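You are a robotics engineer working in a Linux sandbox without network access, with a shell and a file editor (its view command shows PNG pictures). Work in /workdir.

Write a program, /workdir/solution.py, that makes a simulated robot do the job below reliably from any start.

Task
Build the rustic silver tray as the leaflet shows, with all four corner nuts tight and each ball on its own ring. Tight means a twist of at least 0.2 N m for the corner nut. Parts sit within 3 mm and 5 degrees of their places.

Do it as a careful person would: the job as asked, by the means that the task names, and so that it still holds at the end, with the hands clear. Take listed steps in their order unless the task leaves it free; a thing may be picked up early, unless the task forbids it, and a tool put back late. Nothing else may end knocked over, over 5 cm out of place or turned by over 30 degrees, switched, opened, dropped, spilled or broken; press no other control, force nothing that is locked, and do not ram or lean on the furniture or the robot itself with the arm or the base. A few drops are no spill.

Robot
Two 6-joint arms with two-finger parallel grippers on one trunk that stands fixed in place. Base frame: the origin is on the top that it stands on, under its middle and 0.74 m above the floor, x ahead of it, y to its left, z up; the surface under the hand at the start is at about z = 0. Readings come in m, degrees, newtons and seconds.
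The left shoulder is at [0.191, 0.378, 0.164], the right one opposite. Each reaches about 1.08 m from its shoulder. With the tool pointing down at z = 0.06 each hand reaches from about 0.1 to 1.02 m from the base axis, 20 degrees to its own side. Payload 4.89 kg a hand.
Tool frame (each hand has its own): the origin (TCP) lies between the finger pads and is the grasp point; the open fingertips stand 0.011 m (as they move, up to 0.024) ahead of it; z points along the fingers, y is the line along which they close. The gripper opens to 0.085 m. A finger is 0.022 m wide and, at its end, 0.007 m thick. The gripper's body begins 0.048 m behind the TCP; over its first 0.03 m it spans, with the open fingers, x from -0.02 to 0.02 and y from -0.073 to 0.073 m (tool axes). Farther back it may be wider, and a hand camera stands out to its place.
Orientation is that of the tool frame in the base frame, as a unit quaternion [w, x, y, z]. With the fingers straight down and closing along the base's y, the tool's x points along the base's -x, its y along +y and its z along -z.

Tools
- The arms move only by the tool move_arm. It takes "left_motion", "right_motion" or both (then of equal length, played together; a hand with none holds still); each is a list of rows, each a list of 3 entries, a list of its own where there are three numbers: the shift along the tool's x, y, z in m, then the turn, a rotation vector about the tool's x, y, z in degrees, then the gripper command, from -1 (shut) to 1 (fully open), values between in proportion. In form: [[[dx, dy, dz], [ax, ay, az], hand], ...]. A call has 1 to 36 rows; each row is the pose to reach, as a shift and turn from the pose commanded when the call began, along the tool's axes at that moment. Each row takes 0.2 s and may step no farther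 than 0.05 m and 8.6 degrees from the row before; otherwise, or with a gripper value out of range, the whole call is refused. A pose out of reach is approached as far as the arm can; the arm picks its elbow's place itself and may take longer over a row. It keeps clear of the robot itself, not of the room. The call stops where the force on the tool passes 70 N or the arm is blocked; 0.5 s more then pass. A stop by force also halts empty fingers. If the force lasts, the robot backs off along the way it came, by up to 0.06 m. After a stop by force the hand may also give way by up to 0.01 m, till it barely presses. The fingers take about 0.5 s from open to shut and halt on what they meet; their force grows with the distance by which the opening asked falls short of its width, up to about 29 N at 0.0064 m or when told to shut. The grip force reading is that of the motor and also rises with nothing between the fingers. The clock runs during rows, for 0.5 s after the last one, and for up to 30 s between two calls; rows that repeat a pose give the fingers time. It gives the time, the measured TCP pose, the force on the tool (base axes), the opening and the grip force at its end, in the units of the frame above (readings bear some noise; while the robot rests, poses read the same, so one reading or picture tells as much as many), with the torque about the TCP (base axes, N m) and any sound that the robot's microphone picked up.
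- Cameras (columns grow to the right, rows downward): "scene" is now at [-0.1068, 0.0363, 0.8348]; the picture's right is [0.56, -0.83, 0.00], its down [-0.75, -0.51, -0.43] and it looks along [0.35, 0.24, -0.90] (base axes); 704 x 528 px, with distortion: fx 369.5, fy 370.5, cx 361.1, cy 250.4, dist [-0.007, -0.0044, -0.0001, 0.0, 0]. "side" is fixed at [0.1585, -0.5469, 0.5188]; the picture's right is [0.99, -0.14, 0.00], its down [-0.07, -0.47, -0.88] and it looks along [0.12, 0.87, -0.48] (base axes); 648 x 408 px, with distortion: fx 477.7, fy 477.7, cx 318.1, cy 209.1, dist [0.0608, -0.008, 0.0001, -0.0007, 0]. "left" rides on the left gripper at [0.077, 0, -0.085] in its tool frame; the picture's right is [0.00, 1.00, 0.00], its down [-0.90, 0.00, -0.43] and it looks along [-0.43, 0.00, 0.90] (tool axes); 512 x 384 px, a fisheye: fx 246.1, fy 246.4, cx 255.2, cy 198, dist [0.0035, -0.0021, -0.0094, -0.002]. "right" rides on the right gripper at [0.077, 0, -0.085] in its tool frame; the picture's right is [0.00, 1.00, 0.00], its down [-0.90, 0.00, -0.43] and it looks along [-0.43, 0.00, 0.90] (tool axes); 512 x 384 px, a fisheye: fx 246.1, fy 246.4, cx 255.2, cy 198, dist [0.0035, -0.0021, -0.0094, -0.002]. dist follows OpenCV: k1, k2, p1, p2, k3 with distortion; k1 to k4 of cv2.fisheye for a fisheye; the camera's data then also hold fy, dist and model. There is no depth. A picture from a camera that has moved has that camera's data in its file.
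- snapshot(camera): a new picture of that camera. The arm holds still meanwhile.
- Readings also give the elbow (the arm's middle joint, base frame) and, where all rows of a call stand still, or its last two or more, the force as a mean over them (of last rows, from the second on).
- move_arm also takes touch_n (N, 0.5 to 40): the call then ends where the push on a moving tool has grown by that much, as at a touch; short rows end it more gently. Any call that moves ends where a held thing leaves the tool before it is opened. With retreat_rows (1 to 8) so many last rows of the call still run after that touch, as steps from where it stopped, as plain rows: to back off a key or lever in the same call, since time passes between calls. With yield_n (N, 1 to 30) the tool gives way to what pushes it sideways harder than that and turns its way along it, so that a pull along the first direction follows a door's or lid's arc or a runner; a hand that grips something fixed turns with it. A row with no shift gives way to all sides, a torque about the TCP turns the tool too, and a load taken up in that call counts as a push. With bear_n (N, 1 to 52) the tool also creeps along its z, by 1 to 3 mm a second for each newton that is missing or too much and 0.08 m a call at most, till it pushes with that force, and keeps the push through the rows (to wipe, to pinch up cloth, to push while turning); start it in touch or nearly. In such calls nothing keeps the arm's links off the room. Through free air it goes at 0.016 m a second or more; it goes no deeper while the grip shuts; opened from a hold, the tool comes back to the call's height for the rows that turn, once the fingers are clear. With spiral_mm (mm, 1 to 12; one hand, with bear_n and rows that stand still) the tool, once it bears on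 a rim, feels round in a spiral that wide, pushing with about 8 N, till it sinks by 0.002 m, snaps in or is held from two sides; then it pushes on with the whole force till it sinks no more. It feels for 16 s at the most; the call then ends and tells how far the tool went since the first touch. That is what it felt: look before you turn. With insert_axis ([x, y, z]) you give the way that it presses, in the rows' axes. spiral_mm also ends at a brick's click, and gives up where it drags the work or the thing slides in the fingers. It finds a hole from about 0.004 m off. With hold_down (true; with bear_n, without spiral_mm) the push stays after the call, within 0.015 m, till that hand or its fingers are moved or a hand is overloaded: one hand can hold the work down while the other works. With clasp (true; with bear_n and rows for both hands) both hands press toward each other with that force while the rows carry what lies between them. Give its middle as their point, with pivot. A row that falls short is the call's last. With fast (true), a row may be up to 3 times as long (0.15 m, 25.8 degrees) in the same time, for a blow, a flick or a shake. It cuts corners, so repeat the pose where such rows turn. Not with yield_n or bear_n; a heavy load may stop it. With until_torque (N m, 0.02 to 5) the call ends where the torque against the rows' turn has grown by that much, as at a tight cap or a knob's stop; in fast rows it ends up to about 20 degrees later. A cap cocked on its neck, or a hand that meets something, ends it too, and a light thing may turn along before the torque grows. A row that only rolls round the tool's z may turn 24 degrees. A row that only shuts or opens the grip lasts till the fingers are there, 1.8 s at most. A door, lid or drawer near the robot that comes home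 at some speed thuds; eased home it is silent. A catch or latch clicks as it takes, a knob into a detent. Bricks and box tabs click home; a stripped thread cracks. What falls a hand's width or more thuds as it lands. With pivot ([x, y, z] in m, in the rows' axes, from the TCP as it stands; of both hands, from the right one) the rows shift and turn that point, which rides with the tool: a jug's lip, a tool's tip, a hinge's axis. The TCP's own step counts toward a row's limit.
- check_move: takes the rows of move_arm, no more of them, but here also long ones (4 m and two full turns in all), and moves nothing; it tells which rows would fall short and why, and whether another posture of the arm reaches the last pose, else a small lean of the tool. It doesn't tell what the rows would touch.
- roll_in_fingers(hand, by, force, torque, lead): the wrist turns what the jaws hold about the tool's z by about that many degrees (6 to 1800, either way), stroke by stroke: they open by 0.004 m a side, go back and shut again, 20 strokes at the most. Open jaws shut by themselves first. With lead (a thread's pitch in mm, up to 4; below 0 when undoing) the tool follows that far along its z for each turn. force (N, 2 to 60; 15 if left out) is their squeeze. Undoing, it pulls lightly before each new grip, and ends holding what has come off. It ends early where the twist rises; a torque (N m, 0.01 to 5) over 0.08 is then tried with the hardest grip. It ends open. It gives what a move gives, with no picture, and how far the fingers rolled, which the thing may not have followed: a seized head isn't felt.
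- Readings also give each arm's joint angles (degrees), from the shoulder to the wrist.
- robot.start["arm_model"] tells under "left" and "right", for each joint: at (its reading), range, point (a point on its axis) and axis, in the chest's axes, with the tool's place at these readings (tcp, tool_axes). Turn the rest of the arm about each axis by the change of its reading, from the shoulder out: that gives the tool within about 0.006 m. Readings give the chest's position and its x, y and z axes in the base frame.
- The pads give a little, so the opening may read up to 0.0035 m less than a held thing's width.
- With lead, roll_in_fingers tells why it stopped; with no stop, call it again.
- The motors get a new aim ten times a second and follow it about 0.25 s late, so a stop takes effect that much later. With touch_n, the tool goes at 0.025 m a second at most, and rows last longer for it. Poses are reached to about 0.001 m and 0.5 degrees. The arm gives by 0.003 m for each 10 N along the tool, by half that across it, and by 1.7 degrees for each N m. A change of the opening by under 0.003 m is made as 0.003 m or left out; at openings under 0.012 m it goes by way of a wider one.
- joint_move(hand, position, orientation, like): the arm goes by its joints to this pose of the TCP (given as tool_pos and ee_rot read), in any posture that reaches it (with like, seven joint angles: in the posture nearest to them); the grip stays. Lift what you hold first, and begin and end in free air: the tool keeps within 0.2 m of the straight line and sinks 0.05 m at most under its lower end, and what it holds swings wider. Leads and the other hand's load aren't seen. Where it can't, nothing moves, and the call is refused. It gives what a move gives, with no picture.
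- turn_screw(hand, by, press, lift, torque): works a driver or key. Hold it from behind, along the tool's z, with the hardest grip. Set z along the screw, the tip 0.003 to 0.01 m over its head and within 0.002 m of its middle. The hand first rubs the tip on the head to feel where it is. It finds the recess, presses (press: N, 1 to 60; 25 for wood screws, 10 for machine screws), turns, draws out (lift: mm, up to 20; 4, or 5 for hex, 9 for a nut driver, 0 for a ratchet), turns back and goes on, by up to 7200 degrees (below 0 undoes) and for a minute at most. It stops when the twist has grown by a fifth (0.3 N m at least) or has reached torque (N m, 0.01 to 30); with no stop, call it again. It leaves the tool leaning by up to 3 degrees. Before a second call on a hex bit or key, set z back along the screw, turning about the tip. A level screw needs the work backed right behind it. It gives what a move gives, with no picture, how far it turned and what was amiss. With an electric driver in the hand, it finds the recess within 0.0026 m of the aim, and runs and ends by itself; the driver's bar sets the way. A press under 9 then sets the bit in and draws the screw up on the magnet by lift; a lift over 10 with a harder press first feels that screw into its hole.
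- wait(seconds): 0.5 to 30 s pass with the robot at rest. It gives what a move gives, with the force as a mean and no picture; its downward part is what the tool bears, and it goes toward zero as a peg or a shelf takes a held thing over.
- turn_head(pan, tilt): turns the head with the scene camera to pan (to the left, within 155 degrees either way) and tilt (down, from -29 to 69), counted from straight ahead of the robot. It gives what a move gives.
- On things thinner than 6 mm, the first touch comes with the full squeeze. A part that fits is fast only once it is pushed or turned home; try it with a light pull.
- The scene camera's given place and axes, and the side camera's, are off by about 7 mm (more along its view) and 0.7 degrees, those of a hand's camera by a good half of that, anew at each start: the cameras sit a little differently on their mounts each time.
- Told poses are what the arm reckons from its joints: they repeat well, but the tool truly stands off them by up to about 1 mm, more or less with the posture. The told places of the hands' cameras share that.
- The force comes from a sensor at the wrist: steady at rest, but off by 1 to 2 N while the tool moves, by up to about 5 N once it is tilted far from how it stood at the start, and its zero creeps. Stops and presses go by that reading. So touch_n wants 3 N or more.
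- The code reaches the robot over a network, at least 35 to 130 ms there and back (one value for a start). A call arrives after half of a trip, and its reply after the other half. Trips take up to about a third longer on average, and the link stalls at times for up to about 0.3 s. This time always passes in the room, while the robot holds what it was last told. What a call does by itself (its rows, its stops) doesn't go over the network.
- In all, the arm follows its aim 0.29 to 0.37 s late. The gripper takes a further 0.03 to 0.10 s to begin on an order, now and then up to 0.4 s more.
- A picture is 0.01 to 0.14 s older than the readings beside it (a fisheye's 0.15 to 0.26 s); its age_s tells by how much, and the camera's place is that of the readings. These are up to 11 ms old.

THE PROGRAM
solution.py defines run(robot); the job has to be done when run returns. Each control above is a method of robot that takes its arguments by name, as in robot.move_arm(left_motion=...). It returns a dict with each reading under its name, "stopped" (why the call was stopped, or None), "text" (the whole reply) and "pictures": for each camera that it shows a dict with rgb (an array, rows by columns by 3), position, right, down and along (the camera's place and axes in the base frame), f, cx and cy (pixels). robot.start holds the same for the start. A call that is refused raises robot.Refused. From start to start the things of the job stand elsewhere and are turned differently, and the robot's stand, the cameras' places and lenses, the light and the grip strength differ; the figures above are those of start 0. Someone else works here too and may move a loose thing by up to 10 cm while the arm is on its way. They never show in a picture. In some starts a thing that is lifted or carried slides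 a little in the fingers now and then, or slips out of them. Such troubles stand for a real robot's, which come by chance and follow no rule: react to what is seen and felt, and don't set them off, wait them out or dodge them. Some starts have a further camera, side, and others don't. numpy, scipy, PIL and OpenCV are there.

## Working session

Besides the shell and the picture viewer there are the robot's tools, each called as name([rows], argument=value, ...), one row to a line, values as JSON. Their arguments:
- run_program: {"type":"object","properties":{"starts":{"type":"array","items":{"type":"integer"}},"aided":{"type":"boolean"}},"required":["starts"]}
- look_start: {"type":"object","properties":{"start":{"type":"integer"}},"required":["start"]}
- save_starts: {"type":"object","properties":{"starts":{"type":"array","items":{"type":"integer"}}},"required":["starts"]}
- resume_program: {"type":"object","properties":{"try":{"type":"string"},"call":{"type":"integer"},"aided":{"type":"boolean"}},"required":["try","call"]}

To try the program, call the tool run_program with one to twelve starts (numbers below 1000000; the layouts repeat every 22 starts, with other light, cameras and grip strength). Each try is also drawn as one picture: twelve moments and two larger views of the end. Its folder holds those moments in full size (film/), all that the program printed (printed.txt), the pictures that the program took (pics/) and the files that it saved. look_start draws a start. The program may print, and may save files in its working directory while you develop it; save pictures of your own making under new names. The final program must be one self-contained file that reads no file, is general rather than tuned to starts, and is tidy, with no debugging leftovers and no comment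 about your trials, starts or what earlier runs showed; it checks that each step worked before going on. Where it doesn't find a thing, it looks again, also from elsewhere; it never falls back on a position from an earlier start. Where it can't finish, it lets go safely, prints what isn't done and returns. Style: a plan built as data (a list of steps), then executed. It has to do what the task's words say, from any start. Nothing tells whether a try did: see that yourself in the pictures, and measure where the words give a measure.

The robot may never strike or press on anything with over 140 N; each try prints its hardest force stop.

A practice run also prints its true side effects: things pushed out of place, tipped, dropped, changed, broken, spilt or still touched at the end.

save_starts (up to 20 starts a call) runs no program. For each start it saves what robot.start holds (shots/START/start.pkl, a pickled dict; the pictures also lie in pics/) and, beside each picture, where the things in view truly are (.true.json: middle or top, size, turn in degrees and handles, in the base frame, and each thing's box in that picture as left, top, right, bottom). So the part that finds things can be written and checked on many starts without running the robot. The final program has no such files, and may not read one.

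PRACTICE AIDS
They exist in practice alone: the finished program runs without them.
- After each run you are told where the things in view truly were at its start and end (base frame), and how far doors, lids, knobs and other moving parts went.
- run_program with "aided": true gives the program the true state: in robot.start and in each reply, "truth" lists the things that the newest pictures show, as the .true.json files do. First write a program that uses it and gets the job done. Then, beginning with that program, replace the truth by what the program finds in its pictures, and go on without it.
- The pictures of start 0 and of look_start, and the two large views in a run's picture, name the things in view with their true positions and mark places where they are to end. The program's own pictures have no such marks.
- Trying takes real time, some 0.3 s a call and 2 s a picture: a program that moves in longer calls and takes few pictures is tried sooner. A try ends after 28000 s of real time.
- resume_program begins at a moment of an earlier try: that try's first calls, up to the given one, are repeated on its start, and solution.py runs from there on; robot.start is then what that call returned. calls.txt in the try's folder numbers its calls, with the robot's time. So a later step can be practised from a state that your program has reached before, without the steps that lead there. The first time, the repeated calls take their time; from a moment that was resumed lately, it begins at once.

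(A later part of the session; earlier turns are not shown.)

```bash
        nearest = np.interp(tool[2, 3], [0.035, 0.085], [0.247, 0.226]) + 0.0005 * tilt_of(tool)
        other_base = self.base * [1, -1]
        return min(ARM_LENGTH - span,
                   (171 - abs(roll)) / 1000,
                   np.linalg.norm(flange - self.base) - nearest,
                   np.linalg.norm(elbow) - 0.072,
                   min(np.linalg.norm(tip - other_base), np.linalg.norm(flange - other_base)) - 0.145,
                   np.linalg.norm(camera - other_base) - 0.1)

'''+s[b:]
s=s.replace('''"""How far within the arm's reach a pose lies; below zero it is out of reach."""''','''"""How far a pose is from the limits of reach and roll, the own shoulder, the mast and the other arm."""''')
s=s.replace("wide = min(0.33, min(first[1], last[1]) + 0.2 * abs(last[0] - first[0]))","wide = min(0.33, min(first[1], last[1]) + 0.2 * abs(last[0] - first[0]) + 0.001 * abs(last[3] - first[3]))")
open(f,'w').write(s)
E
cat > src/4_grips.py <<'E'


# ---------------------------------------------------------------- choosing a grip

def blocks(thing):
    """Rounded boxes (pose, half sizes, rounding) that cover a thing."""
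    kind = thing.kind
    middle = thing.pose @ shift(z=kind.height / 2)
    if kind.length == kind.width:
        return [(middle, [0, 0, 0], kind.width / 2)]
    found = [(middle, [kind.length / 2, kind.width / 2, kind.height / 2], 0.0)]
    if kind is HANDLE:
        found.append((thing.pose @ shift(z=BAR_HEIGHT - 0.012), [BAR_HALF, 0, 0.012], BAR_RADIUS))
    if kind.shape in ('floor', 'tray'):
        found = [(thing.pose @ shift(*post), [0, 0, POST_TOP - POST_RADIUS], POST_RADIUS) for post in POSTS]
    return found


class Obstacles:
    def __init__(self, things, extra=()):
        poses, halves, roundings = zip(*[block for thing in things for block in blocks(thing)], *extra)
        self.frames, self.halves, self.roundings = inverse(poses), np.array(halves), np.array(roundings)

    def distance(self, points):
        """The least distance of the points from the obstacles; below zero one is inside."""
        local = points @ self.frames[:, :3, :3].transpose(0, 2, 1) + self.frames[:, None, :3, 3]
        beyond = abs(local) - self.halves[:, None]
        distances = np.linalg.norm(np.maximum(beyond, 0), axis=2) + np.minimum(beyond.max(axis=2), 0)
        return (distances - self.roundings[:, None]).min()


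@functools.lru_cache
def hand_points(gap):
    """Points all over the gripper and its camera, in the tool frame."""
    solids = gripper_boxes(gap) + [box([0.06, -0.02, -0.11], [0.095, 0.02, -0.07])]
    return np.vstack([np.vstack([solid, (solid[:4] + solid[4:]) / 2, (solid[::2] + solid[1::2]) / 2]) for solid in solids])


def grips(kind):
    """Ways to hold a part: (cost, the tool's pose in the part's frame). The camera faces the part's +x."""
    offsets = [0.0]
    if kind.shape == 'slat':
        offsets = [0.03, 0.045, 0.06] if kind is LONG_SLAT else [0.0, -0.015, 0.015]
    middle = kind.height / 2 if kind.shape == 'ball' else 0.007
    lowest = middle - 0.012 if kind.shape == 'ball' else 0.003
    for offset, lean in itertools.product(offsets, (0, 12, -12, 24, -24)):
        depth = (middle - lowest - 0.011 * abs(np.sin(np.radians(lean)))) / np.cos(np.radians(lean))
        if not (lean and kind is NUT):
            yield (0.08 * abs(lean) + 15 * abs(offset - offsets[0]),
                   shift(offset, 0, middle) @ turn(x=180) @ turn(y=lean) @ shift(z=depth - finger_reach(kind.width)))


def spins(kind):
    """The turns about its upright axis under which a part looks the same."""
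    return [turn(z=angle) for angle in range(0, 360, 180 if kind.shape == 'slat' else 15)]


def strain(arm, tool, gap, obstacles):
    """The cost of coming straight down to a pose with the fingers this wide; infinite if it can't be done."""
    leeway = min(arm.leeway(tool), arm.leeway(shift(z=max(0.03, 0.115 - tool[2, 3])) @ tool))
    room = obstacles.distance(apply(tool, hand_points(gap))) if leeway > 0 else -1.0
    if room < -0.002:
        return np.inf
    return 400 * max(0.0, 0.007 - room) + 10 * max(0.0, 0.03 - room) + 100 * max(0.0, 0.012 - leeway)


def opening_to_take(kind):
    return kind.width + 0.014


def opening_to_leave(kind):
    return kind.width + 0.008


def holding_frame(thing):
    """The frame in which a lying part is gripped. The jaws follow half of a slat's roll and undo the rest."""
    roll = np.degrees(np.arcsin(thing.pose[2, 1]))
    middle = shift(z=thing.kind.height / 2)
    return thing.pose @ middle @ turn(x=-roll / 2) @ inverse(middle)


@dataclass
class Route:
    """How one arm takes a thing and sets it down: the spins at both ends and the grip between."""
    cost: float
    arm: Arm
    thing: Thing
    grip: np.ndarray
    take_spin: np.ndarray
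    leave_spin: np.ndarray

    def taking(self):
        """The tool's pose at the pick, with the open fingers clear of the bench."""
        tool = holding_frame(self.thing) @ self.take_spin @ self.grip
        lowest = apply(tool, hand_points(opening_to_take(self.thing.kind)))[:, 2].min()
        return shift(z=max(0.0, 0.002 - lowest)) @ tool


def best_route(arms, thing, goal, at_pick, at_goal, sight=lambda tool: 0.0):
    """The cheapest way for one arm to bring a thing to the goal, or None."""
    kind, frame, routes = thing.kind, holding_frame(thing), []
    for arm, (cost, grip) in itertools.product(arms, grips(kind)):
        if routes and cost > min(route.cost for route in routes):
            continue
        picks = [(strain(arm, frame @ spin @ grip, opening_to_take(kind), at_pick)
                  + 0.002 * abs(yaw_of(frame @ spin @ grip)), spin) for spin in spins(kind)]
        pick = min(picks, key=lambda option: option[0])
        if pick[0] < np.inf:
            place = min(((strain(arm, goal @ spin @ grip, opening_to_leave(kind), at_goal) + sight(goal @ spin @ grip), spin)
                         for spin in spins(kind)), key=lambda option: option[0])
            reach = np.linalg.norm(goal[:2, 3] - arm.base)
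            routes.append(Route(cost + pick[0] + place[0] + 2 * reach, arm, thing, grip, pick[1], place[1]))
    return min((route for route in routes if route.cost < np.inf), key=lambda route: route.cost, default=None)
E
sed -i 's/^import itertools$/import functools\nimport itertools/' src/1_parts.py
cat > src/5_bench.py <<'E'


# ---------------------------------------------------------------- what is on the bench

KIT = {LONG_SLAT: 4, SHORT_SLAT: 2, HANDLE: 2, NUT: 4, RING: 4,
       WHITE_BALL: 1, LARGE_BALL: 1, SMALL_BALL: 1, GOLD_BALL: 1}
BARE_PEGS = tuple(Thing(PEG, shift(*peg, FLOOR.height)) for peg in PEGS)
MAP_CELL, MAP_CORNER = 0.004, np.array([0.0, -1.0])
HOVER_HEIGHT = 0.15


class Bench:
    """Finds the tray and the loose parts, and keeps track of them."""

    def __init__(self, robot):
        readings = dict(robot.start)
        self.arms = [Arm(robot, hand, readings) for hand in SIDES]
        self.tray = None
        self.mounted = []
        self.loose = []
        self.overviews = []
        self.back = None

    def use(self, arm):
        for other in self.arms:
            if other is not arm:
                other.park()
        return arm

    def built(self):
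        """The parts on the tray, in the base frame."""
        return [thing.moved(self.tray.pose) for thing in self.mounted]

    def mount(self, thing):
        """Notes a part as built in. The tray is then seen by the topmost thing on each peg."""
        self.mounted.append(thing.moved(inverse(self.tray.pose)))
        marks = [max((other for other in [peg, *self.mounted] if apart(other.pose, peg.pose) < 0.01),
                     key=lambda other: other.pose[2, 3]) for peg in BARE_PEGS]
        self.tray = replace(self.tray, kind=TRAY, marks=tuple(marks))

    def obstacles(self, but=None, signs=False):
        """All known things but one, the leaflet, and if asked the signs behind the mats."""
        extra = [(shift(self.back + 0.025) @ turn(y=31) @ shift(0.05, 0, 0.15), [0.05, 2, 0.16], 0.0)]
        if signs:
            extra.append((shift(self.back + 0.01), [0.01, 2, 0.04], 0.0))
        return Obstacles([self.tray, *self.built(), *(thing for thing in self.loose if thing is not but)], extra)

    def overview(self, arm, x, y, height):
        self.use(arm).opening = FULL_GAP
        arm.travel(arm.raised(shift(x, y) @ DOWN, height), height)
        return arm.look()

    def note(self, view, kinds, middle, radius):
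        """Adds the loose parts of these kinds that a view shows to the known ones, and returns them."""
        view = view.without(self.built()) if self.mounted else view
        seen = distinct(thing for kind in kinds for thing in detect(view, Thing(kind, shift(*middle, MAT_TOP)), radius)
                        if self.back is None or thing.pose[0, 3] < self.back + 0.1)
        older = [thing for thing in self.loose if not any(thing.kind is new.kind and overlap(thing, new) for new in seen)]
        self.loose = distinct(older + seen)
        return seen

    def survey(self):
        """Looks along the bench from its middle outward, and calibrates both hand cameras on the floor."""
        self.overviews, floors = [], []
        for arm in self.arms:
            for aside in (0.1, 0.3, 0.5, 0.7):
                view = self.overview(arm, 0.335, aside * arm.side, 0.3)
                self.overviews.append(view)
                floors += detect(view, Thing(FLOOR, shift(*view.tool[:2, 3]), marks=BARE_PEGS), 0.2)
        if not floors:
            raise Trouble('the floor is not in sight')
        self.tray = distinct(floors)[0]
        for arm in sorted(self.arms, key=lambda arm: -np.linalg.norm(arm.base - self.tray.pose[:2, 3])):
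            self.calibrate(arm)
        seen = []
        for view in self.overviews:
            seen += self.note(view, KIT, view.tool[:2, 3], 0.23)
        ends = [abs(thing.pose[0, 0]) * LONG_SLAT.length / 2 + thing.pose[0, 3] for thing in seen if thing.kind is LONG_SLAT]
        if not ends:
            raise Trouble('no long slat is in sight')
        self.back = np.median(ends) + 0.012
        seen = distinct(thing for thing in seen if thing.pose[0, 3] < self.back + 0.01)
        self.loose = [thing for kind, count in KIT.items() for thing in [t for t in seen if t.kind is kind][:count]]

    def views_of_tray(self, arm):
        """Tool poses from which an arm sees the whole tray, from three sides."""
        out = self.tray.pose[:2, 3] - arm.base
        point = arm.base + unit(out) * np.clip(np.linalg.norm(out), 0.3, 0.76)
        bearing = np.degrees(np.arctan2(out[1], out[0]))
        return [shift(*point, z) @ turn(z=bearing + yaw) @ DOWN for yaw, z in ((0, 0.2), (-100, 0.16), (100, 0.16))]

    def calibrate(self, arm):
        """Finds how a hand's camera really sits: where the floor is the same in views from all sides."""
        views = []
        for pose in self.views_of_tray(arm):
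            self.use(arm).travel(pose, 0.16)
            views.append(arm.look())
        seen = detect(views[0], self.tray, 0.15)
        if not seen:
            raise Trouble('the floor is no longer where it was')
        floor = fit(seen[0], views, [0.01, 0.01, 0, 0, 0, 3], (10, 6, 4, 2, 2), [0.003] * 3 + [0.3] * 3)
        floor = fit(replace(floor, pose=shift(z=-floor.pose[2, 3]) @ floor.pose), views, [0.01, 0.01, 0, 0, 0, 3],
                    (4, 2, 2), [0.003] * 3 + [0.3] * 3)
        if min(view.match(floor) for view in views) < 0.7:
            arm.mount[:] = 0
            raise Trouble(f'the {arm.hand} camera\'s views of the floor disagree')
        self.tray = floor

    def track(self, views, held=()):
        """Updates the tray's pose from views of it, the newest last. Returns whether they show it."""
        spread = lying_spread(TRAY)

        def refined(tray, views):
            walls = [thing.moved(tray.pose) for thing in self.mounted if thing.kind.shape in ('slat', 'nut')]
            return fit(tray, [view.without(walls) for view in views], spread)

        tray = refined(self.tray, views)
        if tray.score < 0.7:
            tries = [refined(guess, views[-1:]) for guess in detect(views[-1], self.tray, 0.15)[:3]]
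            tray = max([tray, *tries], key=lambda found: found.score)
        if sure(tray):
            self.tray = tray
        return sure(tray)

    def find_tray(self, arm):
        """Looks at the tray from above, from more sides if need be. Returns the view that shows it."""
        for pose in self.views_of_tray(arm):
            self.use(arm).travel(pose, 0.3 if arm.held else 0.2)
            view = arm.look().without([arm.held.moved(arm.tool)] if arm.held else [])
            if self.track([view]):
                return view
        raise Trouble('the tray is not in sight')

    def search(self, kind):
        """Returns the known loose parts of a kind; without any, it looks over the whole bench for one."""
        rounds = [(0.335, 0.3, 0.2), (0.26, 0.22, 0.15), (0.41, 0.22, 0.15)]
        for x, height, spacing in rounds:
            for arm in sorted(self.arms, key=lambda arm: -arm.tool[0, 3]):
                for y in np.arange(0.05, 0.8, spacing) * arm.side:
                    if not any(thing.kind is kind for thing in self.loose) and arm.leeway(shift(x, y, height) @ DOWN) > 0:
                        self.note(self.overview(arm, x, y, height), [kind], (x, y), 0.9 * height)
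        known = [thing for thing in self.loose if thing.kind is kind]
        if not known:
            raise Trouble(f'no loose {kind.name} is in sight')
        return known

    def free_map(self):
        """For each cell of the bench, its distance from anything that is neither bare bench nor the tray."""
        cells = np.moveaxis(np.indices((160, 500)), 0, -1) * MAP_CELL + MAP_CORNER
        ground = np.dstack([cells, np.full(cells.shape[:2], MAT_TOP / 2)])
        free = (abs(apply(inverse(self.tray.pose), ground)[..., :2]) < [FLOOR.length / 2 + 0.006, FLOOR.width / 2 + 0.006]).all(axis=2)
        for view in self.overviews:
            pixels = view.project(ground)
            near = abs(ground[..., 1] - view.tool[1, 3]) < 0.22
            free |= near & view.shows(pixels) & is_colour(sample(view.tones, pixels), 'bench')
        free = cv2.morphologyEx(free.astype(np.uint8), cv2.MORPH_CLOSE, np.ones((4, 4), np.uint8))
        return cv2.distanceTransform(free, cv2.DIST_L2, 5) * MAP_CELL


def margin(free_map, kind, pose):
    """How much free bench there is round a part at this pose."""
    reach = np.array([kind.length, kind.width]) / 2
    grid = np.array([(x, y, 0) for x in np.linspace(-1, 1, 15) for y in np.linspace(-1, 1, 9)]) * [*reach, 0]
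    return sample(free_map, ((apply(pose, grid)[:, :2] - MAP_CORNER) / MAP_CELL)[:, ::-1]).min()
E
cat > src/6_skills.py <<'E'


# ---------------------------------------------------------------- handling the parts

LINE_UP_HEIGHT = POST_TOP + 0.006
TOLERANCE = {'slat': 0.0004, 'nut': 0.0005, 'ring': 0.0006, 'ball': 0.002}
THREAD_PITCH, TIGHT_TORQUE = 0.00125, 0.3


class Builder(Bench):
    """The skills that the plan's steps call on."""

    def post_strain(self, floor):
        """The cost of reaching all four posts of a floor at this pose."""
        total = 0.0
        for post in POSTS:
            point = apply(floor, [*post, 0.086])
            costs = []
            for arm in self.arms:
                leeway = max(arm.leeway(shift(*point) @ turn(z=yaw) @ DOWN) for yaw in (100, 180, 260))
                far = np.linalg.norm(point[:2] - arm.base) > 0.6
                costs.append(far + 50 * max(0.0, (0.04 if far else 0.025) - leeway) + 100 * (leeway < 0.002))
            total += min(costs)
        return total

    def floor_spot(self):
        """The nearby pose on bare bench at which the floor's posts are easiest to reach."""
        free, start = self.free_map(), self.tray.pose
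        least = min(0.006, margin(free, FLOOR, start) - 0.001)
        best = (self.post_strain(start) - 0.3, start)
        moves = itertools.product(np.arange(-0.04, 0.141, 0.01), np.arange(-0.1, 0.101, 0.01), range(-30, 31, 6))
        for x, y, yaw in moves:
            way = [shift(x * share, y * share) @ start @ turn(z=yaw * share) for share in (1.0, 0.75, 0.5, 0.25)]
            room = margin(free, FLOOR, way[0])
            cost = 6 * np.hypot(x, y) + 0.005 * abs(yaw) + 40 * max(0.0, 0.026 - room)
            if room > 0.014 and cost < best[0] and all(margin(free, FLOOR, pose) >= least for pose in way[1:]):
                best = min(best, (cost + self.post_strain(way[0]), way[0]), key=lambda option: option[0])
        return best[1]

    def position_floor(self):
        """Slides the floor by a peg to where every post is within reach."""
        goal = self.floor_spot()
        if apart(goal, self.tray.pose) < 0.008 and self.post_strain(self.tray.pose) < 100:
            return
        obstacles, gap, options = self.obstacles(), PEG.width + 0.012, []
        for arm, peg, spin in itertools.product(self.arms, BARE_PEGS[1:3], spins(PEG)):
            grip = peg.pose @ spin @ shift(z=finger_reach(gap)) @ DOWN
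            cost = sum(strain(arm, floor @ grip, gap, obstacles) for floor in (self.tray.pose, goal))
            options.append((cost + np.linalg.norm(goal[:2, 3] - arm.base) + 0.002 * abs(yaw_of(goal @ grip)), arm, grip))
        cost, arm, grip = min(options, key=lambda option: option[0])
        if cost == np.inf:
            raise Trouble('no peg of the floor is within reach')
        self.use(arm).opening = gap
        expected = self.tray.pose
        arm.travel(arm.raised(expected @ grip, HOVER_HEIGHT))
        if not self.track([arm.look()]) or apart(self.tray.pose, expected) > 0.005:
            self.find_tray(arm)
            raise Trouble('the floor has moved')
        arm.settle(shift(z=0.012) @ self.tray.pose @ grip)
        arm.lower(shift(z=-0.004) @ self.tray.pose @ grip)
        arm.set_opening(0.0)
        gripped = abs(arm.gap - PEG.width) < 0.004
        if gripped:
            arm.play(line(arm.tool, shift(z=0.0005) @ goal @ inverse(self.tray.pose) @ arm.tool, 0.004), touch_n=15)
            self.tray = replace(self.tray, pose=goal)
        arm.set_opening(gap)
        arm.go(arm.raised(arm.tool, HOVER_HEIGHT))
        if not self.track([arm.look()]):
            self.find_tray(arm)
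        if self.post_strain(self.tray.pose) >= 100:
            raise Trouble('the floor did not slide far enough' if gripped else 'the fingers missed the peg')

    def blindness(self, tool):
        """The cost of the pegs that the camera would not see from above this tool pose."""
        x, y, _ = apply(inverse(tool) @ self.tray.pose, [peg.pose[:3, 3] for peg in BARE_PEGS]).T
        return 0.25 * np.sum((x < -0.06) | (x > 0.135) | (abs(y) > 0.2))

    def route_to_tray(self, thing, place):
        return best_route(self.arms, thing, self.tray.pose @ place, self.obstacles(thing, signs=True),
                          self.obstacles(thing), self.blindness)

    def free_spots(self, kind):
        """Poses on bare bench for a part to be set down, from the middle outward."""
        free, obstacles = self.free_map(), self.obstacles(signs=True)
        for y, x in itertools.product(sorted(np.arange(-0.5, 0.501, 0.025), key=abs), (0.32, 0.38, 0.26)):
            spot = shift(x, y)
            if margin(free, kind, spot) > 0.025 and obstacles.distance(apply(spot, corners(kind))) > 0.04 \
                    and apart(spot, self.tray.pose) > 0.2 + kind.length / 2:
                yield spot

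    def choose(self, kind, place):
        """The best route for a loose part to the place, and None; failing that, one to a spot for the other arm, and that spot."""
        things = self.search(kind)
        routes = [route for route in (self.route_to_tray(thing, place) for thing in things) if route]
        if routes:
            return min(routes, key=lambda route: route.cost - 2 * route.thing.score), None
        for spot in self.free_spots(kind):
            onward = self.route_to_tray(Thing(kind, spot), place)
            for thing in things if onward and onward.cost < 4 else []:
                route = best_route(self.arms, thing, spot, self.obstacles(thing, signs=True), self.obstacles(thing))
                if route:
                    return route, spot
        self.loose = [thing for thing in self.loose if thing.kind is not kind]
        raise Trouble(f'no arm can bring the {kind.name} to its place')

    def examine(self, route):
        """Looks at a route's thing from aside and from above. Returns whether it lies as the route expects."""
        arm, expected, tool = self.use(route.arm), route.thing, route.taking()
        arm.opening = opening_to_take(expected.kind) + 0.02
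        above = arm.raised(tool, HOVER_HEIGHT)
        asides = [arm.raised(above @ shift(x, y), HOVER_HEIGHT) for x in (-0.05, 0.0) for y in (0.06, -0.06)]
        aside = max(asides, key=lambda pose: min(arm.leeway(pose), 0.005))
        arm.travel(aside)
        views = [arm.look()]
        arm.go(above)
        views.append(arm.look())
        self.loose.remove(expected)
        middle = shift(z=expected.kind.height / 2)
        rolls = [middle @ turn(x=roll) @ inverse(middle) for roll in (0, -22, 22)] if expected.kind.shape == 'slat' else [np.eye(4)]
        spread = [0.005, 0.005, 0.005] + ([10, 6, 3] if expected.kind.shape == 'slat' else [0, 0, 0])
        thing = best_fit(expected, rolls, views, spread)
        if not (sure(thing) and all(view.has_colours(thing) for view in views)):
            self.note(views[-1], [expected.kind], expected.pose[:2, 3], 0.14)
            return False
        self.loose.append(thing)
        route.thing = thing
        change = untwist(inverse(expected.pose) @ thing.pose)
        return np.linalg.norm(change[:3]) < 0.006 and np.linalg.norm(change[3:]) < 5

    def grasp(self, route):
        """Takes a route's thing and lifts it."""
        arm, thing, tool = route.arm, route.thing, route.taking()
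        arm.opening = opening_to_take(thing.kind)
        ready = shift(z=thing.kind.height + 0.008) @ tool
        arm.go(ready)
        arm.settle(ready, 0.0006, 0.5)
        if arm.lower(tool) and arm.tool[2, 3] > tool[2, 3] + 0.004:
            raise Trouble(f'the fingers met something on the way down to the {thing.kind.name}')
        arm.set_opening(0.0)
        if abs(arm.gap - thing.kind.width) > 0.004:
            raise Trouble(f'the fingers missed the {thing.kind.name}')
        self.loose.remove(thing)
        arm.held = Thing(thing.kind, inverse(route.grip) @ shift(z=tool[2, 3] - arm.tool[2, 3]))
        arm.go(arm.raised(arm.tool, 0.11))
        self.inspect(arm)

    def inspect(self, arm):
        """Checks that the part is still held, and measures how it lies in the fingers. Returns the view past it."""
        kind = arm.held.kind
        if arm.gap < kind.width - 0.004:
            arm.held = None
            raise Trouble(f'the {kind.name} slipped out of the fingers')
        view = arm.look()
        spread = {'slat': [0.005, 0.001, 0.002, 0, 3, 1], 'ball': [0.003, 0.001, 0.003, 0, 0, 0]}.get(kind.shape, [0.002, 0.0005, 0.001, 0, 0, 0])
        thing = fit(arm.held.moved(view.tool), [view], spread)
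        arm.held = thing.moved(inverse(view.tool))
        return view.without([thing])

    def line_up(self, arm, place):
        """Brings the held part over its place, just above the height of the posts, as the camera sees both."""
        kind = arm.held.kind

        def goal():
            return shift(z=LINE_UP_HEIGHT - place[2, 3]) @ self.tray.pose @ place @ inverse(arm.held.pose)

        arm.travel(arm.raised(goal(), 0.17), 0.3 if kind is LONG_SLAT else 0.2)
        views = [self.inspect(arm)]
        if not self.track(views):
            views = [self.find_tray(arm)]
            arm.travel(arm.raised(goal(), 0.17))
        for _ in range(5):
            if arm.leeway(goal()) < -0.005:
                raise Trouble(f'the place of the {kind.name} is out of reach')
            arm.settle(goal(), TOLERANCE[kind.shape], 0.12 if kind.shape == 'slat' else 0.5)
            if not self.track(views + [self.inspect(arm)]):
                raise Trouble('the tray has moved')
            if misfit(arm.held.moved(arm.tool), self.tray.pose @ place) < TOLERANCE[kind.shape]:
                break

    def let_go(self, arm):
        """Opens the fingers and rises. Returns the part as it was left."""
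        thing = arm.held.moved(arm.tool)
        arm.set_opening(opening_to_leave(thing.kind))
        arm.held = None
        arm.go(arm.raised(arm.tool, HOVER_HEIGHT + 0.02))
        return thing

    def set_down(self, arm, spot):
        """Leaves the held part on the bench."""
        tool = spot @ inverse(arm.held.pose)
        arm.travel(shift(z=0.03) @ tool, 0.3 if arm.held.kind is LONG_SLAT else 0.2)
        arm.lower(shift(z=-0.004) @ tool)
        self.loose.append(replace(self.let_go(arm), score=0.9))

    def bring(self, kind, place):
        """Gets a part of the kind lined up over the place. Returns the arm that holds it, and the place as turned for it."""
        for _ in range(8):
            route, spot = self.choose(kind, place)
            if self.examine(route):
                self.grasp(route)
                if spot is None:
                    self.line_up(route.arm, place @ route.leave_spin)
                    return route.arm, place @ route.leave_spin
                self.set_down(route.arm, spot @ route.leave_spin)
        raise Trouble(f'the {kind.name} is never where it was last seen')

    def press_home(self, arm, place):
        """Lowers the held part to its place till it touches. Returns how far above the place it stopped."""
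        def above():
            return (arm.tool @ arm.held.pose)[2, 3] - (self.tray.pose @ place)[2, 3]

        arm.lower(shift(z=-above() - 0.003) @ arm.tool)
        return above()

    def confirm(self, arm, kind, place):
        """Checks by sight that a part sits at its place, and notes it as built in or as loose."""
        view = arm.look()
        expected = Thing(kind, self.tray.pose @ place)
        if not self.track([view.without([expected])]):
            view = self.find_tray(arm)
            expected = Thing(kind, self.tray.pose @ place)
        thing = fit(expected, [view], lying_spread(kind))
        if thing.score < 0.3 or misfit(thing, expected.pose) > 0.003:
            raise Trouble(f'the {kind.name} does not sit at its place')
        self.mount(expected)

    def stack(self, kind, place):
        """Slips a slat or a handle over two posts."""
        arm, place = self.bring(kind, place)
        for _ in range(4):
            if self.press_home(arm, place) < 0.003:
                self.let_go(arm)
                return self.confirm(arm, kind, place)
            arm.go(arm.raised(arm.tool, 0.12))
            self.line_up(arm, place)
        raise Trouble(f'the {kind.name} does not go over the posts')

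    def seat(self, kind, place):
        """Sets a ring round its peg, or a ball on its ring."""
        arm, place = self.bring(kind, place)
        ready = shift(z=place[2, 3] + 0.012 - LINE_UP_HEIGHT) @ arm.tool
        arm.go(ready)
        arm.settle(ready, TOLERANCE[kind.shape], 0.5)
        self.press_home(arm, place)
        self.let_go(arm)
        self.confirm(arm, kind, place)

    def fasten(self, kind, place):
        raise NotImplementedError

    def recover(self):
        """Puts down whatever is held and lifts both hands clear."""
        for arm in self.arms:
            if arm.held is None and arm.tool[2, 3] < 0.13:
                arm.set_opening(max(arm.opening, arm.gap + 0.008))
            arm.go(arm.raised(arm.tool, max(HOVER_HEIGHT, arm.tool[2, 3])))


def misfit(thing, place):
    """How far, on the level, a part's holes (or its middle) are from where they belong."""
    points = [(*hole, 0) for hole in holes(thing.kind)] if thing.kind.shape == 'slat' else [(0, 0, 0)]
    return np.linalg.norm((apply(thing.pose, points) - apply(place, points))[:, :2], axis=1).max()
E
cat > src/7_plan.py <<'E'


# ---------------------------------------------------------------- the plan

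@dataclass
class Step:
    """One step of the job: a skill of the builder, with the kind of part and its place on the floor."""
    title: str
    skill: str
    arguments: tuple = ()


def make_plan():
    plan = [Step('find the parts', 'survey'), Step('lay the floor within reach', 'position_floor')]
    x, y = POSTS[0]
    for layer, kind in enumerate([LONG_SLAT, SHORT_SLAT, LONG_SLAT, HANDLE], 1):
        for count, side in enumerate((1, -1), 1):
            place = shift(0, side * y) if kind is LONG_SLAT else shift(side * x) @ turn(z=90)
            plan.append(Step(f'layer {layer}: {kind.name} {count}', 'stack', (kind, shift(z=layer * FLOOR.height) @ place)))
    for count, post in enumerate(POSTS, 1):
        plan.append(Step(f'cap nut {count}', 'fasten', (NUT, shift(*post, 5 * FLOOR.height))))
    for count, peg in enumerate(PEGS, 1):
        plan.append(Step(f'ring {count}', 'seat', (RING, shift(*peg, FLOOR.height))))
    for kind, peg in zip([WHITE_BALL, LARGE_BALL, SMALL_BALL, GOLD_BALL], PEGS):
        radius = kind.width / 2
        sunk = radius - np.sqrt(radius ** 2 - RING_BORE ** 2)
        plan.append(Step(kind.name, 'seat', (kind, shift(*peg, FLOOR.height + RING.height - sunk))))
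    return plan


ATTEMPTS = 4


def carry_out(builder, step):
    """Tries a step a few times. Returns whether it was done."""
    for _ in range(ATTEMPTS):
        try:
            getattr(builder, step.skill)(*step.arguments)
            print('done:', step.title)
            return True
        except Trouble as trouble:
            print(f'{step.title}: {trouble}')
            builder.recover()
    return False


def run(robot):
    builder, plan = Builder(robot), make_plan()
    for index, step in enumerate(plan):
        if not carry_out(builder, step):
            print('not done:', '; '.join(left.title for left in plan[index:]))
            return
    print('the tray is built')
E
cat > devrun.py <<'E'
"""dev wrapper: tracing, state snapshots for resume"""
import sys,pickle,glob,time,traceback,os
import prog as P
from prog import *
np.set_printoptions(precision=2,suppress=True,linewidth=200)
class Proxy:
    def __init__(s,r): s.r=r;s.n=0;s.start=r.start;s.Refused=r.Refused
    def __getattr__(s,k):
        if k.startswith('__'): raise AttributeError(k)
        f=getattr(s.r,k)
        def g(*a,**kw):
            s.n+=1;return f(*a,**kw)
        return g
    def __getstate__(s): return {'n':s.n}
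LOG=[];RB=[None];FITS=[]
def log(*a): LOG.append(f'[{RB[0].n}] '+' '.join(map(str,a)))
def ps(p): return f"({p[0,3]*1e3:.1f},{p[1,3]*1e3:.1f},{p[2,3]*1e3:.1f} y{yaw_of(p):.2f} t{tilt_of(p):.1f})"
def tw(p): return untwist(p)*[1e3,1e3,1e3,1,1,1]
def wrapm(cls,name,fn):
    old=getattr(cls,name)
    def new(self,*a,**k):
        r=old(self,*a,**k);fn(self,r,*a,**k);return r
    setattr(cls,name,new)
def looked(s,v): v.call=RB[0].n
wrapm(Arm,'look',looked)
_fit=P.fit
def fit2(thing,views,spread,*a,**k):
    r=_fit(thing,views,spread,*a,**k)
    if sys._getframe(1).f_code.co_name!='detect':
        for v in views: FITS.append((v.call,v.mount.copy(),v.tool,np.packbits(v.clear),r.kind.name,r.pose,r.score,[(m.kind.name,m.pose) for m in r.marks],sys._getframe(1).f_code.co_name))
    return r
P.fit=fit2
wrapm(Bench,'survey',lambda s,r:log('survey back %.3f'%s.back,ps(s.tray.pose),'\n'+'\n'.join(f'   {k.name}: '+' '.join(f'{ps(t.pose)}{t.score:.2f}' for t in s.loose if t.kind is k) for k in KIT)))
wrapm(Bench,'calibrate',lambda s,r,a:log('calib',a.hand,a.mount*[1e3,1e3,1e3,1,1,1],ps(s.tray.pose),'%.2f'%s.tray.score))
wrapm(Bench,'track',lambda s,r,v,*a:log('  track',r,len(v),ps(s.tray.pose),'%.2f'%s.tray.score))
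wrapm(Bench,'note',lambda s,r,v,k,*a:len(k)==1 and log('  note',[(t.kind.name,ps(t.pose),round(t.score,2)) for t in r]))
wrapm(Builder,'floor_spot',lambda s,r:log('spot',ps(r),'strain %.2f -> %.2f'%(s.post_strain(s.tray.pose),s.post_strain(r))))
wrapm(Builder,'choose',lambda s,r,k,p:log('choose',k.name,r[0].arm.hand,'cost %.2f'%r[0].cost,ps(r[0].thing.pose),'tool',ps(r[0].taking()),'->',ps(s.tray.pose@p@r[0].leave_spin@r[0].grip) if r[1] is None else 'RELAY '+ps(r[1])))
wrapm(Builder,'examine',lambda s,r,ro:log('  examine',r,ps(ro.thing.pose),'%.2f'%ro.thing.score))
wrapm(Builder,'inspect',lambda s,r,a:log('  held',tw(a.held.pose@turn(x=180)),'%.2f'%a.held.score,'gap',a.gap))
wrapm(Builder,'press_home',lambda s,r,a,p:log('  pressed %.1f'%(r*1e3),a.force,a.readings['stopped'],'misfit %.2f'%(1e3*_mis(a.held.moved(a.tool),s.tray.pose@p))))
wrapm(Arm,'lower',lambda s,r,g,*a:r and log('  touch',ps(s.tool),'dz %.1f'%(1e3*(s.tool[2,3]-g[2,3]))))
_mis=P.misfit
def mis(t,p):
    r=_mis(t,p);log('  misfit %.2f'%(r*1e3),sys._getframe(1).f_code.co_name,'%.2f'%t.score,tw(inverse(p)@t.pose));return r
P.misfit=mis
KINDS={k.name:k for k in vars(P).values() if isinstance(k,Kind)}
P.Kind.__reduce__=lambda k:(kind_named,(k.name,))
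def kind_named(n): return KINDS[n]
def go(robot,resume=None,stop=None,hook=None):
    rb=RB[0]=Proxy(robot);plan=make_plan();first=0
    P.print=lambda *a:(log('##',*a),(a[0]!='done:') and print(rb.n,*a))
    if resume:
        first=resume[1];b=pickle.load(open(glob.glob(f'/workdir/runs/{resume[0]}*/state{first}.pkl')[0],'rb'));rb.n=b.arms[0].robot.n
        for a in b.arms: a.robot=rb
        b.arms[0].readings.update({k:v for k,v in robot.start.items() if k in b.arms[0].readings})
    else: b=Builder(rb)
    t0=time.time()
    try:
        if hook: hook(b)
        for i,st in list(enumerate(plan))[first:stop]:
            log('== step',i,st.title,'clock',b.arms[0].readings['clock'],'real %.0f'%(time.time()-t0))
            if not carry_out(b,st): print('FAILED at',i,st.title);break
            b.arms[0].readings.pop('pictures',None)
            keep=[(v.image,v.tones,v.lens) for v in b.overviews]
            for v in b.overviews: v.image=None;v.tones=v.tones.astype(np.float16);v.lens={k:x for k,x in v.lens.items() if k!='rgb'}
            if os.environ.get('NOSTATE') is None and i>0: pickle.dump(b,open(f'state{i+1}.pkl','wb'))
            for v,k in zip(b.overviews,keep): v.image,v.tones,v.lens=k
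    except Exception: print(traceback.format_exc()[-1500:])
    finally:
        print('real %.0f'%(time.time()-t0));open('log.txt','w').write('\n'.join(LOG));pickle.dump(FITS,open('fits.pkl','wb'))
E
sed -i 's/            keep=\[(v.image/            for v in b.overviews: v.tones=v.tones.astype(np.float32)\n            keep=[(v.image/; s/        for a in b.arms: a.robot=rb/        for a in b.arms: a.robot=rb\n        for v in b.overviews: v.tones=v.tones.astype(np.float32)/' devrun.py
cat > solution.py <<'E'
import sys; sys.path.insert(0,'/workdir')
import devrun
def run(robot): devrun.go(robot,stop=4)
E
python3 build.py && python3 -c "import devrun"; df -h /workdir | tail -1
```

```text
/dev/vda        252G  1.7G   80G   3% /
```

run_program(starts=[16])

```text
start 16: the program ran to its end; ended at 812 s after 437 calls; force stops 0; side effects: none; picture: runs/013_start16/film.png
truly, at the start (base frame, m): plank floor middle [0.299, 0.356, 0.035], turned 10.0 degrees; long slat middle [0.318, 0.53, 0.014], turned 0.0 degrees; long slat middle [0.318, 0.576, 0.014], turned 0.0 degrees; long slat middle [0.318, 0.622, 0.014], turned 0.0 degrees; long slat middle [0.318, 0.668, 0.014], turned 0.0 degrees; short slat middle [0.303, 0.714, 0.014], turned 0.0 degrees; short slat middle [0.298, 0.787, 0.014], turned -166.0 degrees; tray handle middle [0.303, 0.132, 0.03], turned 0.0 degrees; tray handle middle [0.303, 0.082, 0.03], turned 0.0 degrees; ball ring middle [0.226, -0.029, 0.016], turned -90.0 degrees; white plastered ball middle [0.208, -0.093, 0.033], turned -90.0 degrees; ball ring middle [0.299, -0.029, 0.016], turned -90.0 degrees; large silver ball middle [0.281, -0.093, 0.039], turned -90.0 degrees; ball ring middle [0.372, -0.029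, 0.016], turned -90.0 degrees; small silver ball middle [0.365, -0.125, 0.028], turned -115.0 degrees; ball ring middle [0.445, -0.029, 0.016], turned -90.0 degrees
truly, at the end (base frame, m): plank floor middle [0.339, 0.278, 0.035], turned -2.0 degrees; long slat middle [0.317, 0.618, 0.014], turned -16.0 degrees; long slat middle [0.345, 0.324, 0.043], turned 12.0 degrees; long slat middle [0.341, 0.353, 0.03], turned -2.0 degrees; long slat middle [0.341, 0.353, 0.018], turned -2.0 degrees; short slat middle [0.303, 0.714, 0.014], turned 0.0 degrees; short slat middle [0.298, 0.787, 0.014], turned -166.0 degrees; tray handle middle [0.303, 0.132, 0.03], turned 0.0 degrees; tray handle middle [0.303, 0.082, 0.03], turned 0.0 degrees; ball ring middle [0.226, -0.029, 0.016], turned -90.0 degrees; white plastered ball middle [0.208, -0.093, 0.033], turned -90.0 degrees; ball ring middle [0.299, -0.029, 0.016], turned -90.0 degrees; large silver ball middle [0.281, -0.093, 0.039], turned -90.0 degrees; ball ring middle [0.372, -0.029, 0.016], turned -90.0 degrees; small silver ball middle [0.365, -0.125, 0.028], turned -115.0 degrees; ball ring middle [0.445, -0.029, 0.016], turned -90.0 degrees
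180 layer 1: long slat 1: the long slat does not go over the posts
282 layer 1: long slat 1: the long slat does not go over the posts
425 layer 1: long slat 1: the long slat does not go over the posts
435 layer 1: long slat 1: the fingers missed the long slat
FAILED at 2 layer 1: long slat 1
real 421
```

```bash
cd /workdir && ls && wc -l src/*.py
```

```text
__pycache__
build.py
dev.py
devrun.py
ev1.py
ev2.py
geo.py
geo2.py
montage.py
off.py
pics
prog.py
runs
shots
show.py
solution.py
src
start0
t1.py
t2.py
t3.py
t4.py
t5.py
v
x.npy
  264 src/1_parts.py
  242 src/2_vision.py
  172 src/3_arm.py
  113 src/4_grips.py
  164 src/5_bench.py
  262 src/6_skills.py
   53 src/7_plan.py
 1270 total
```

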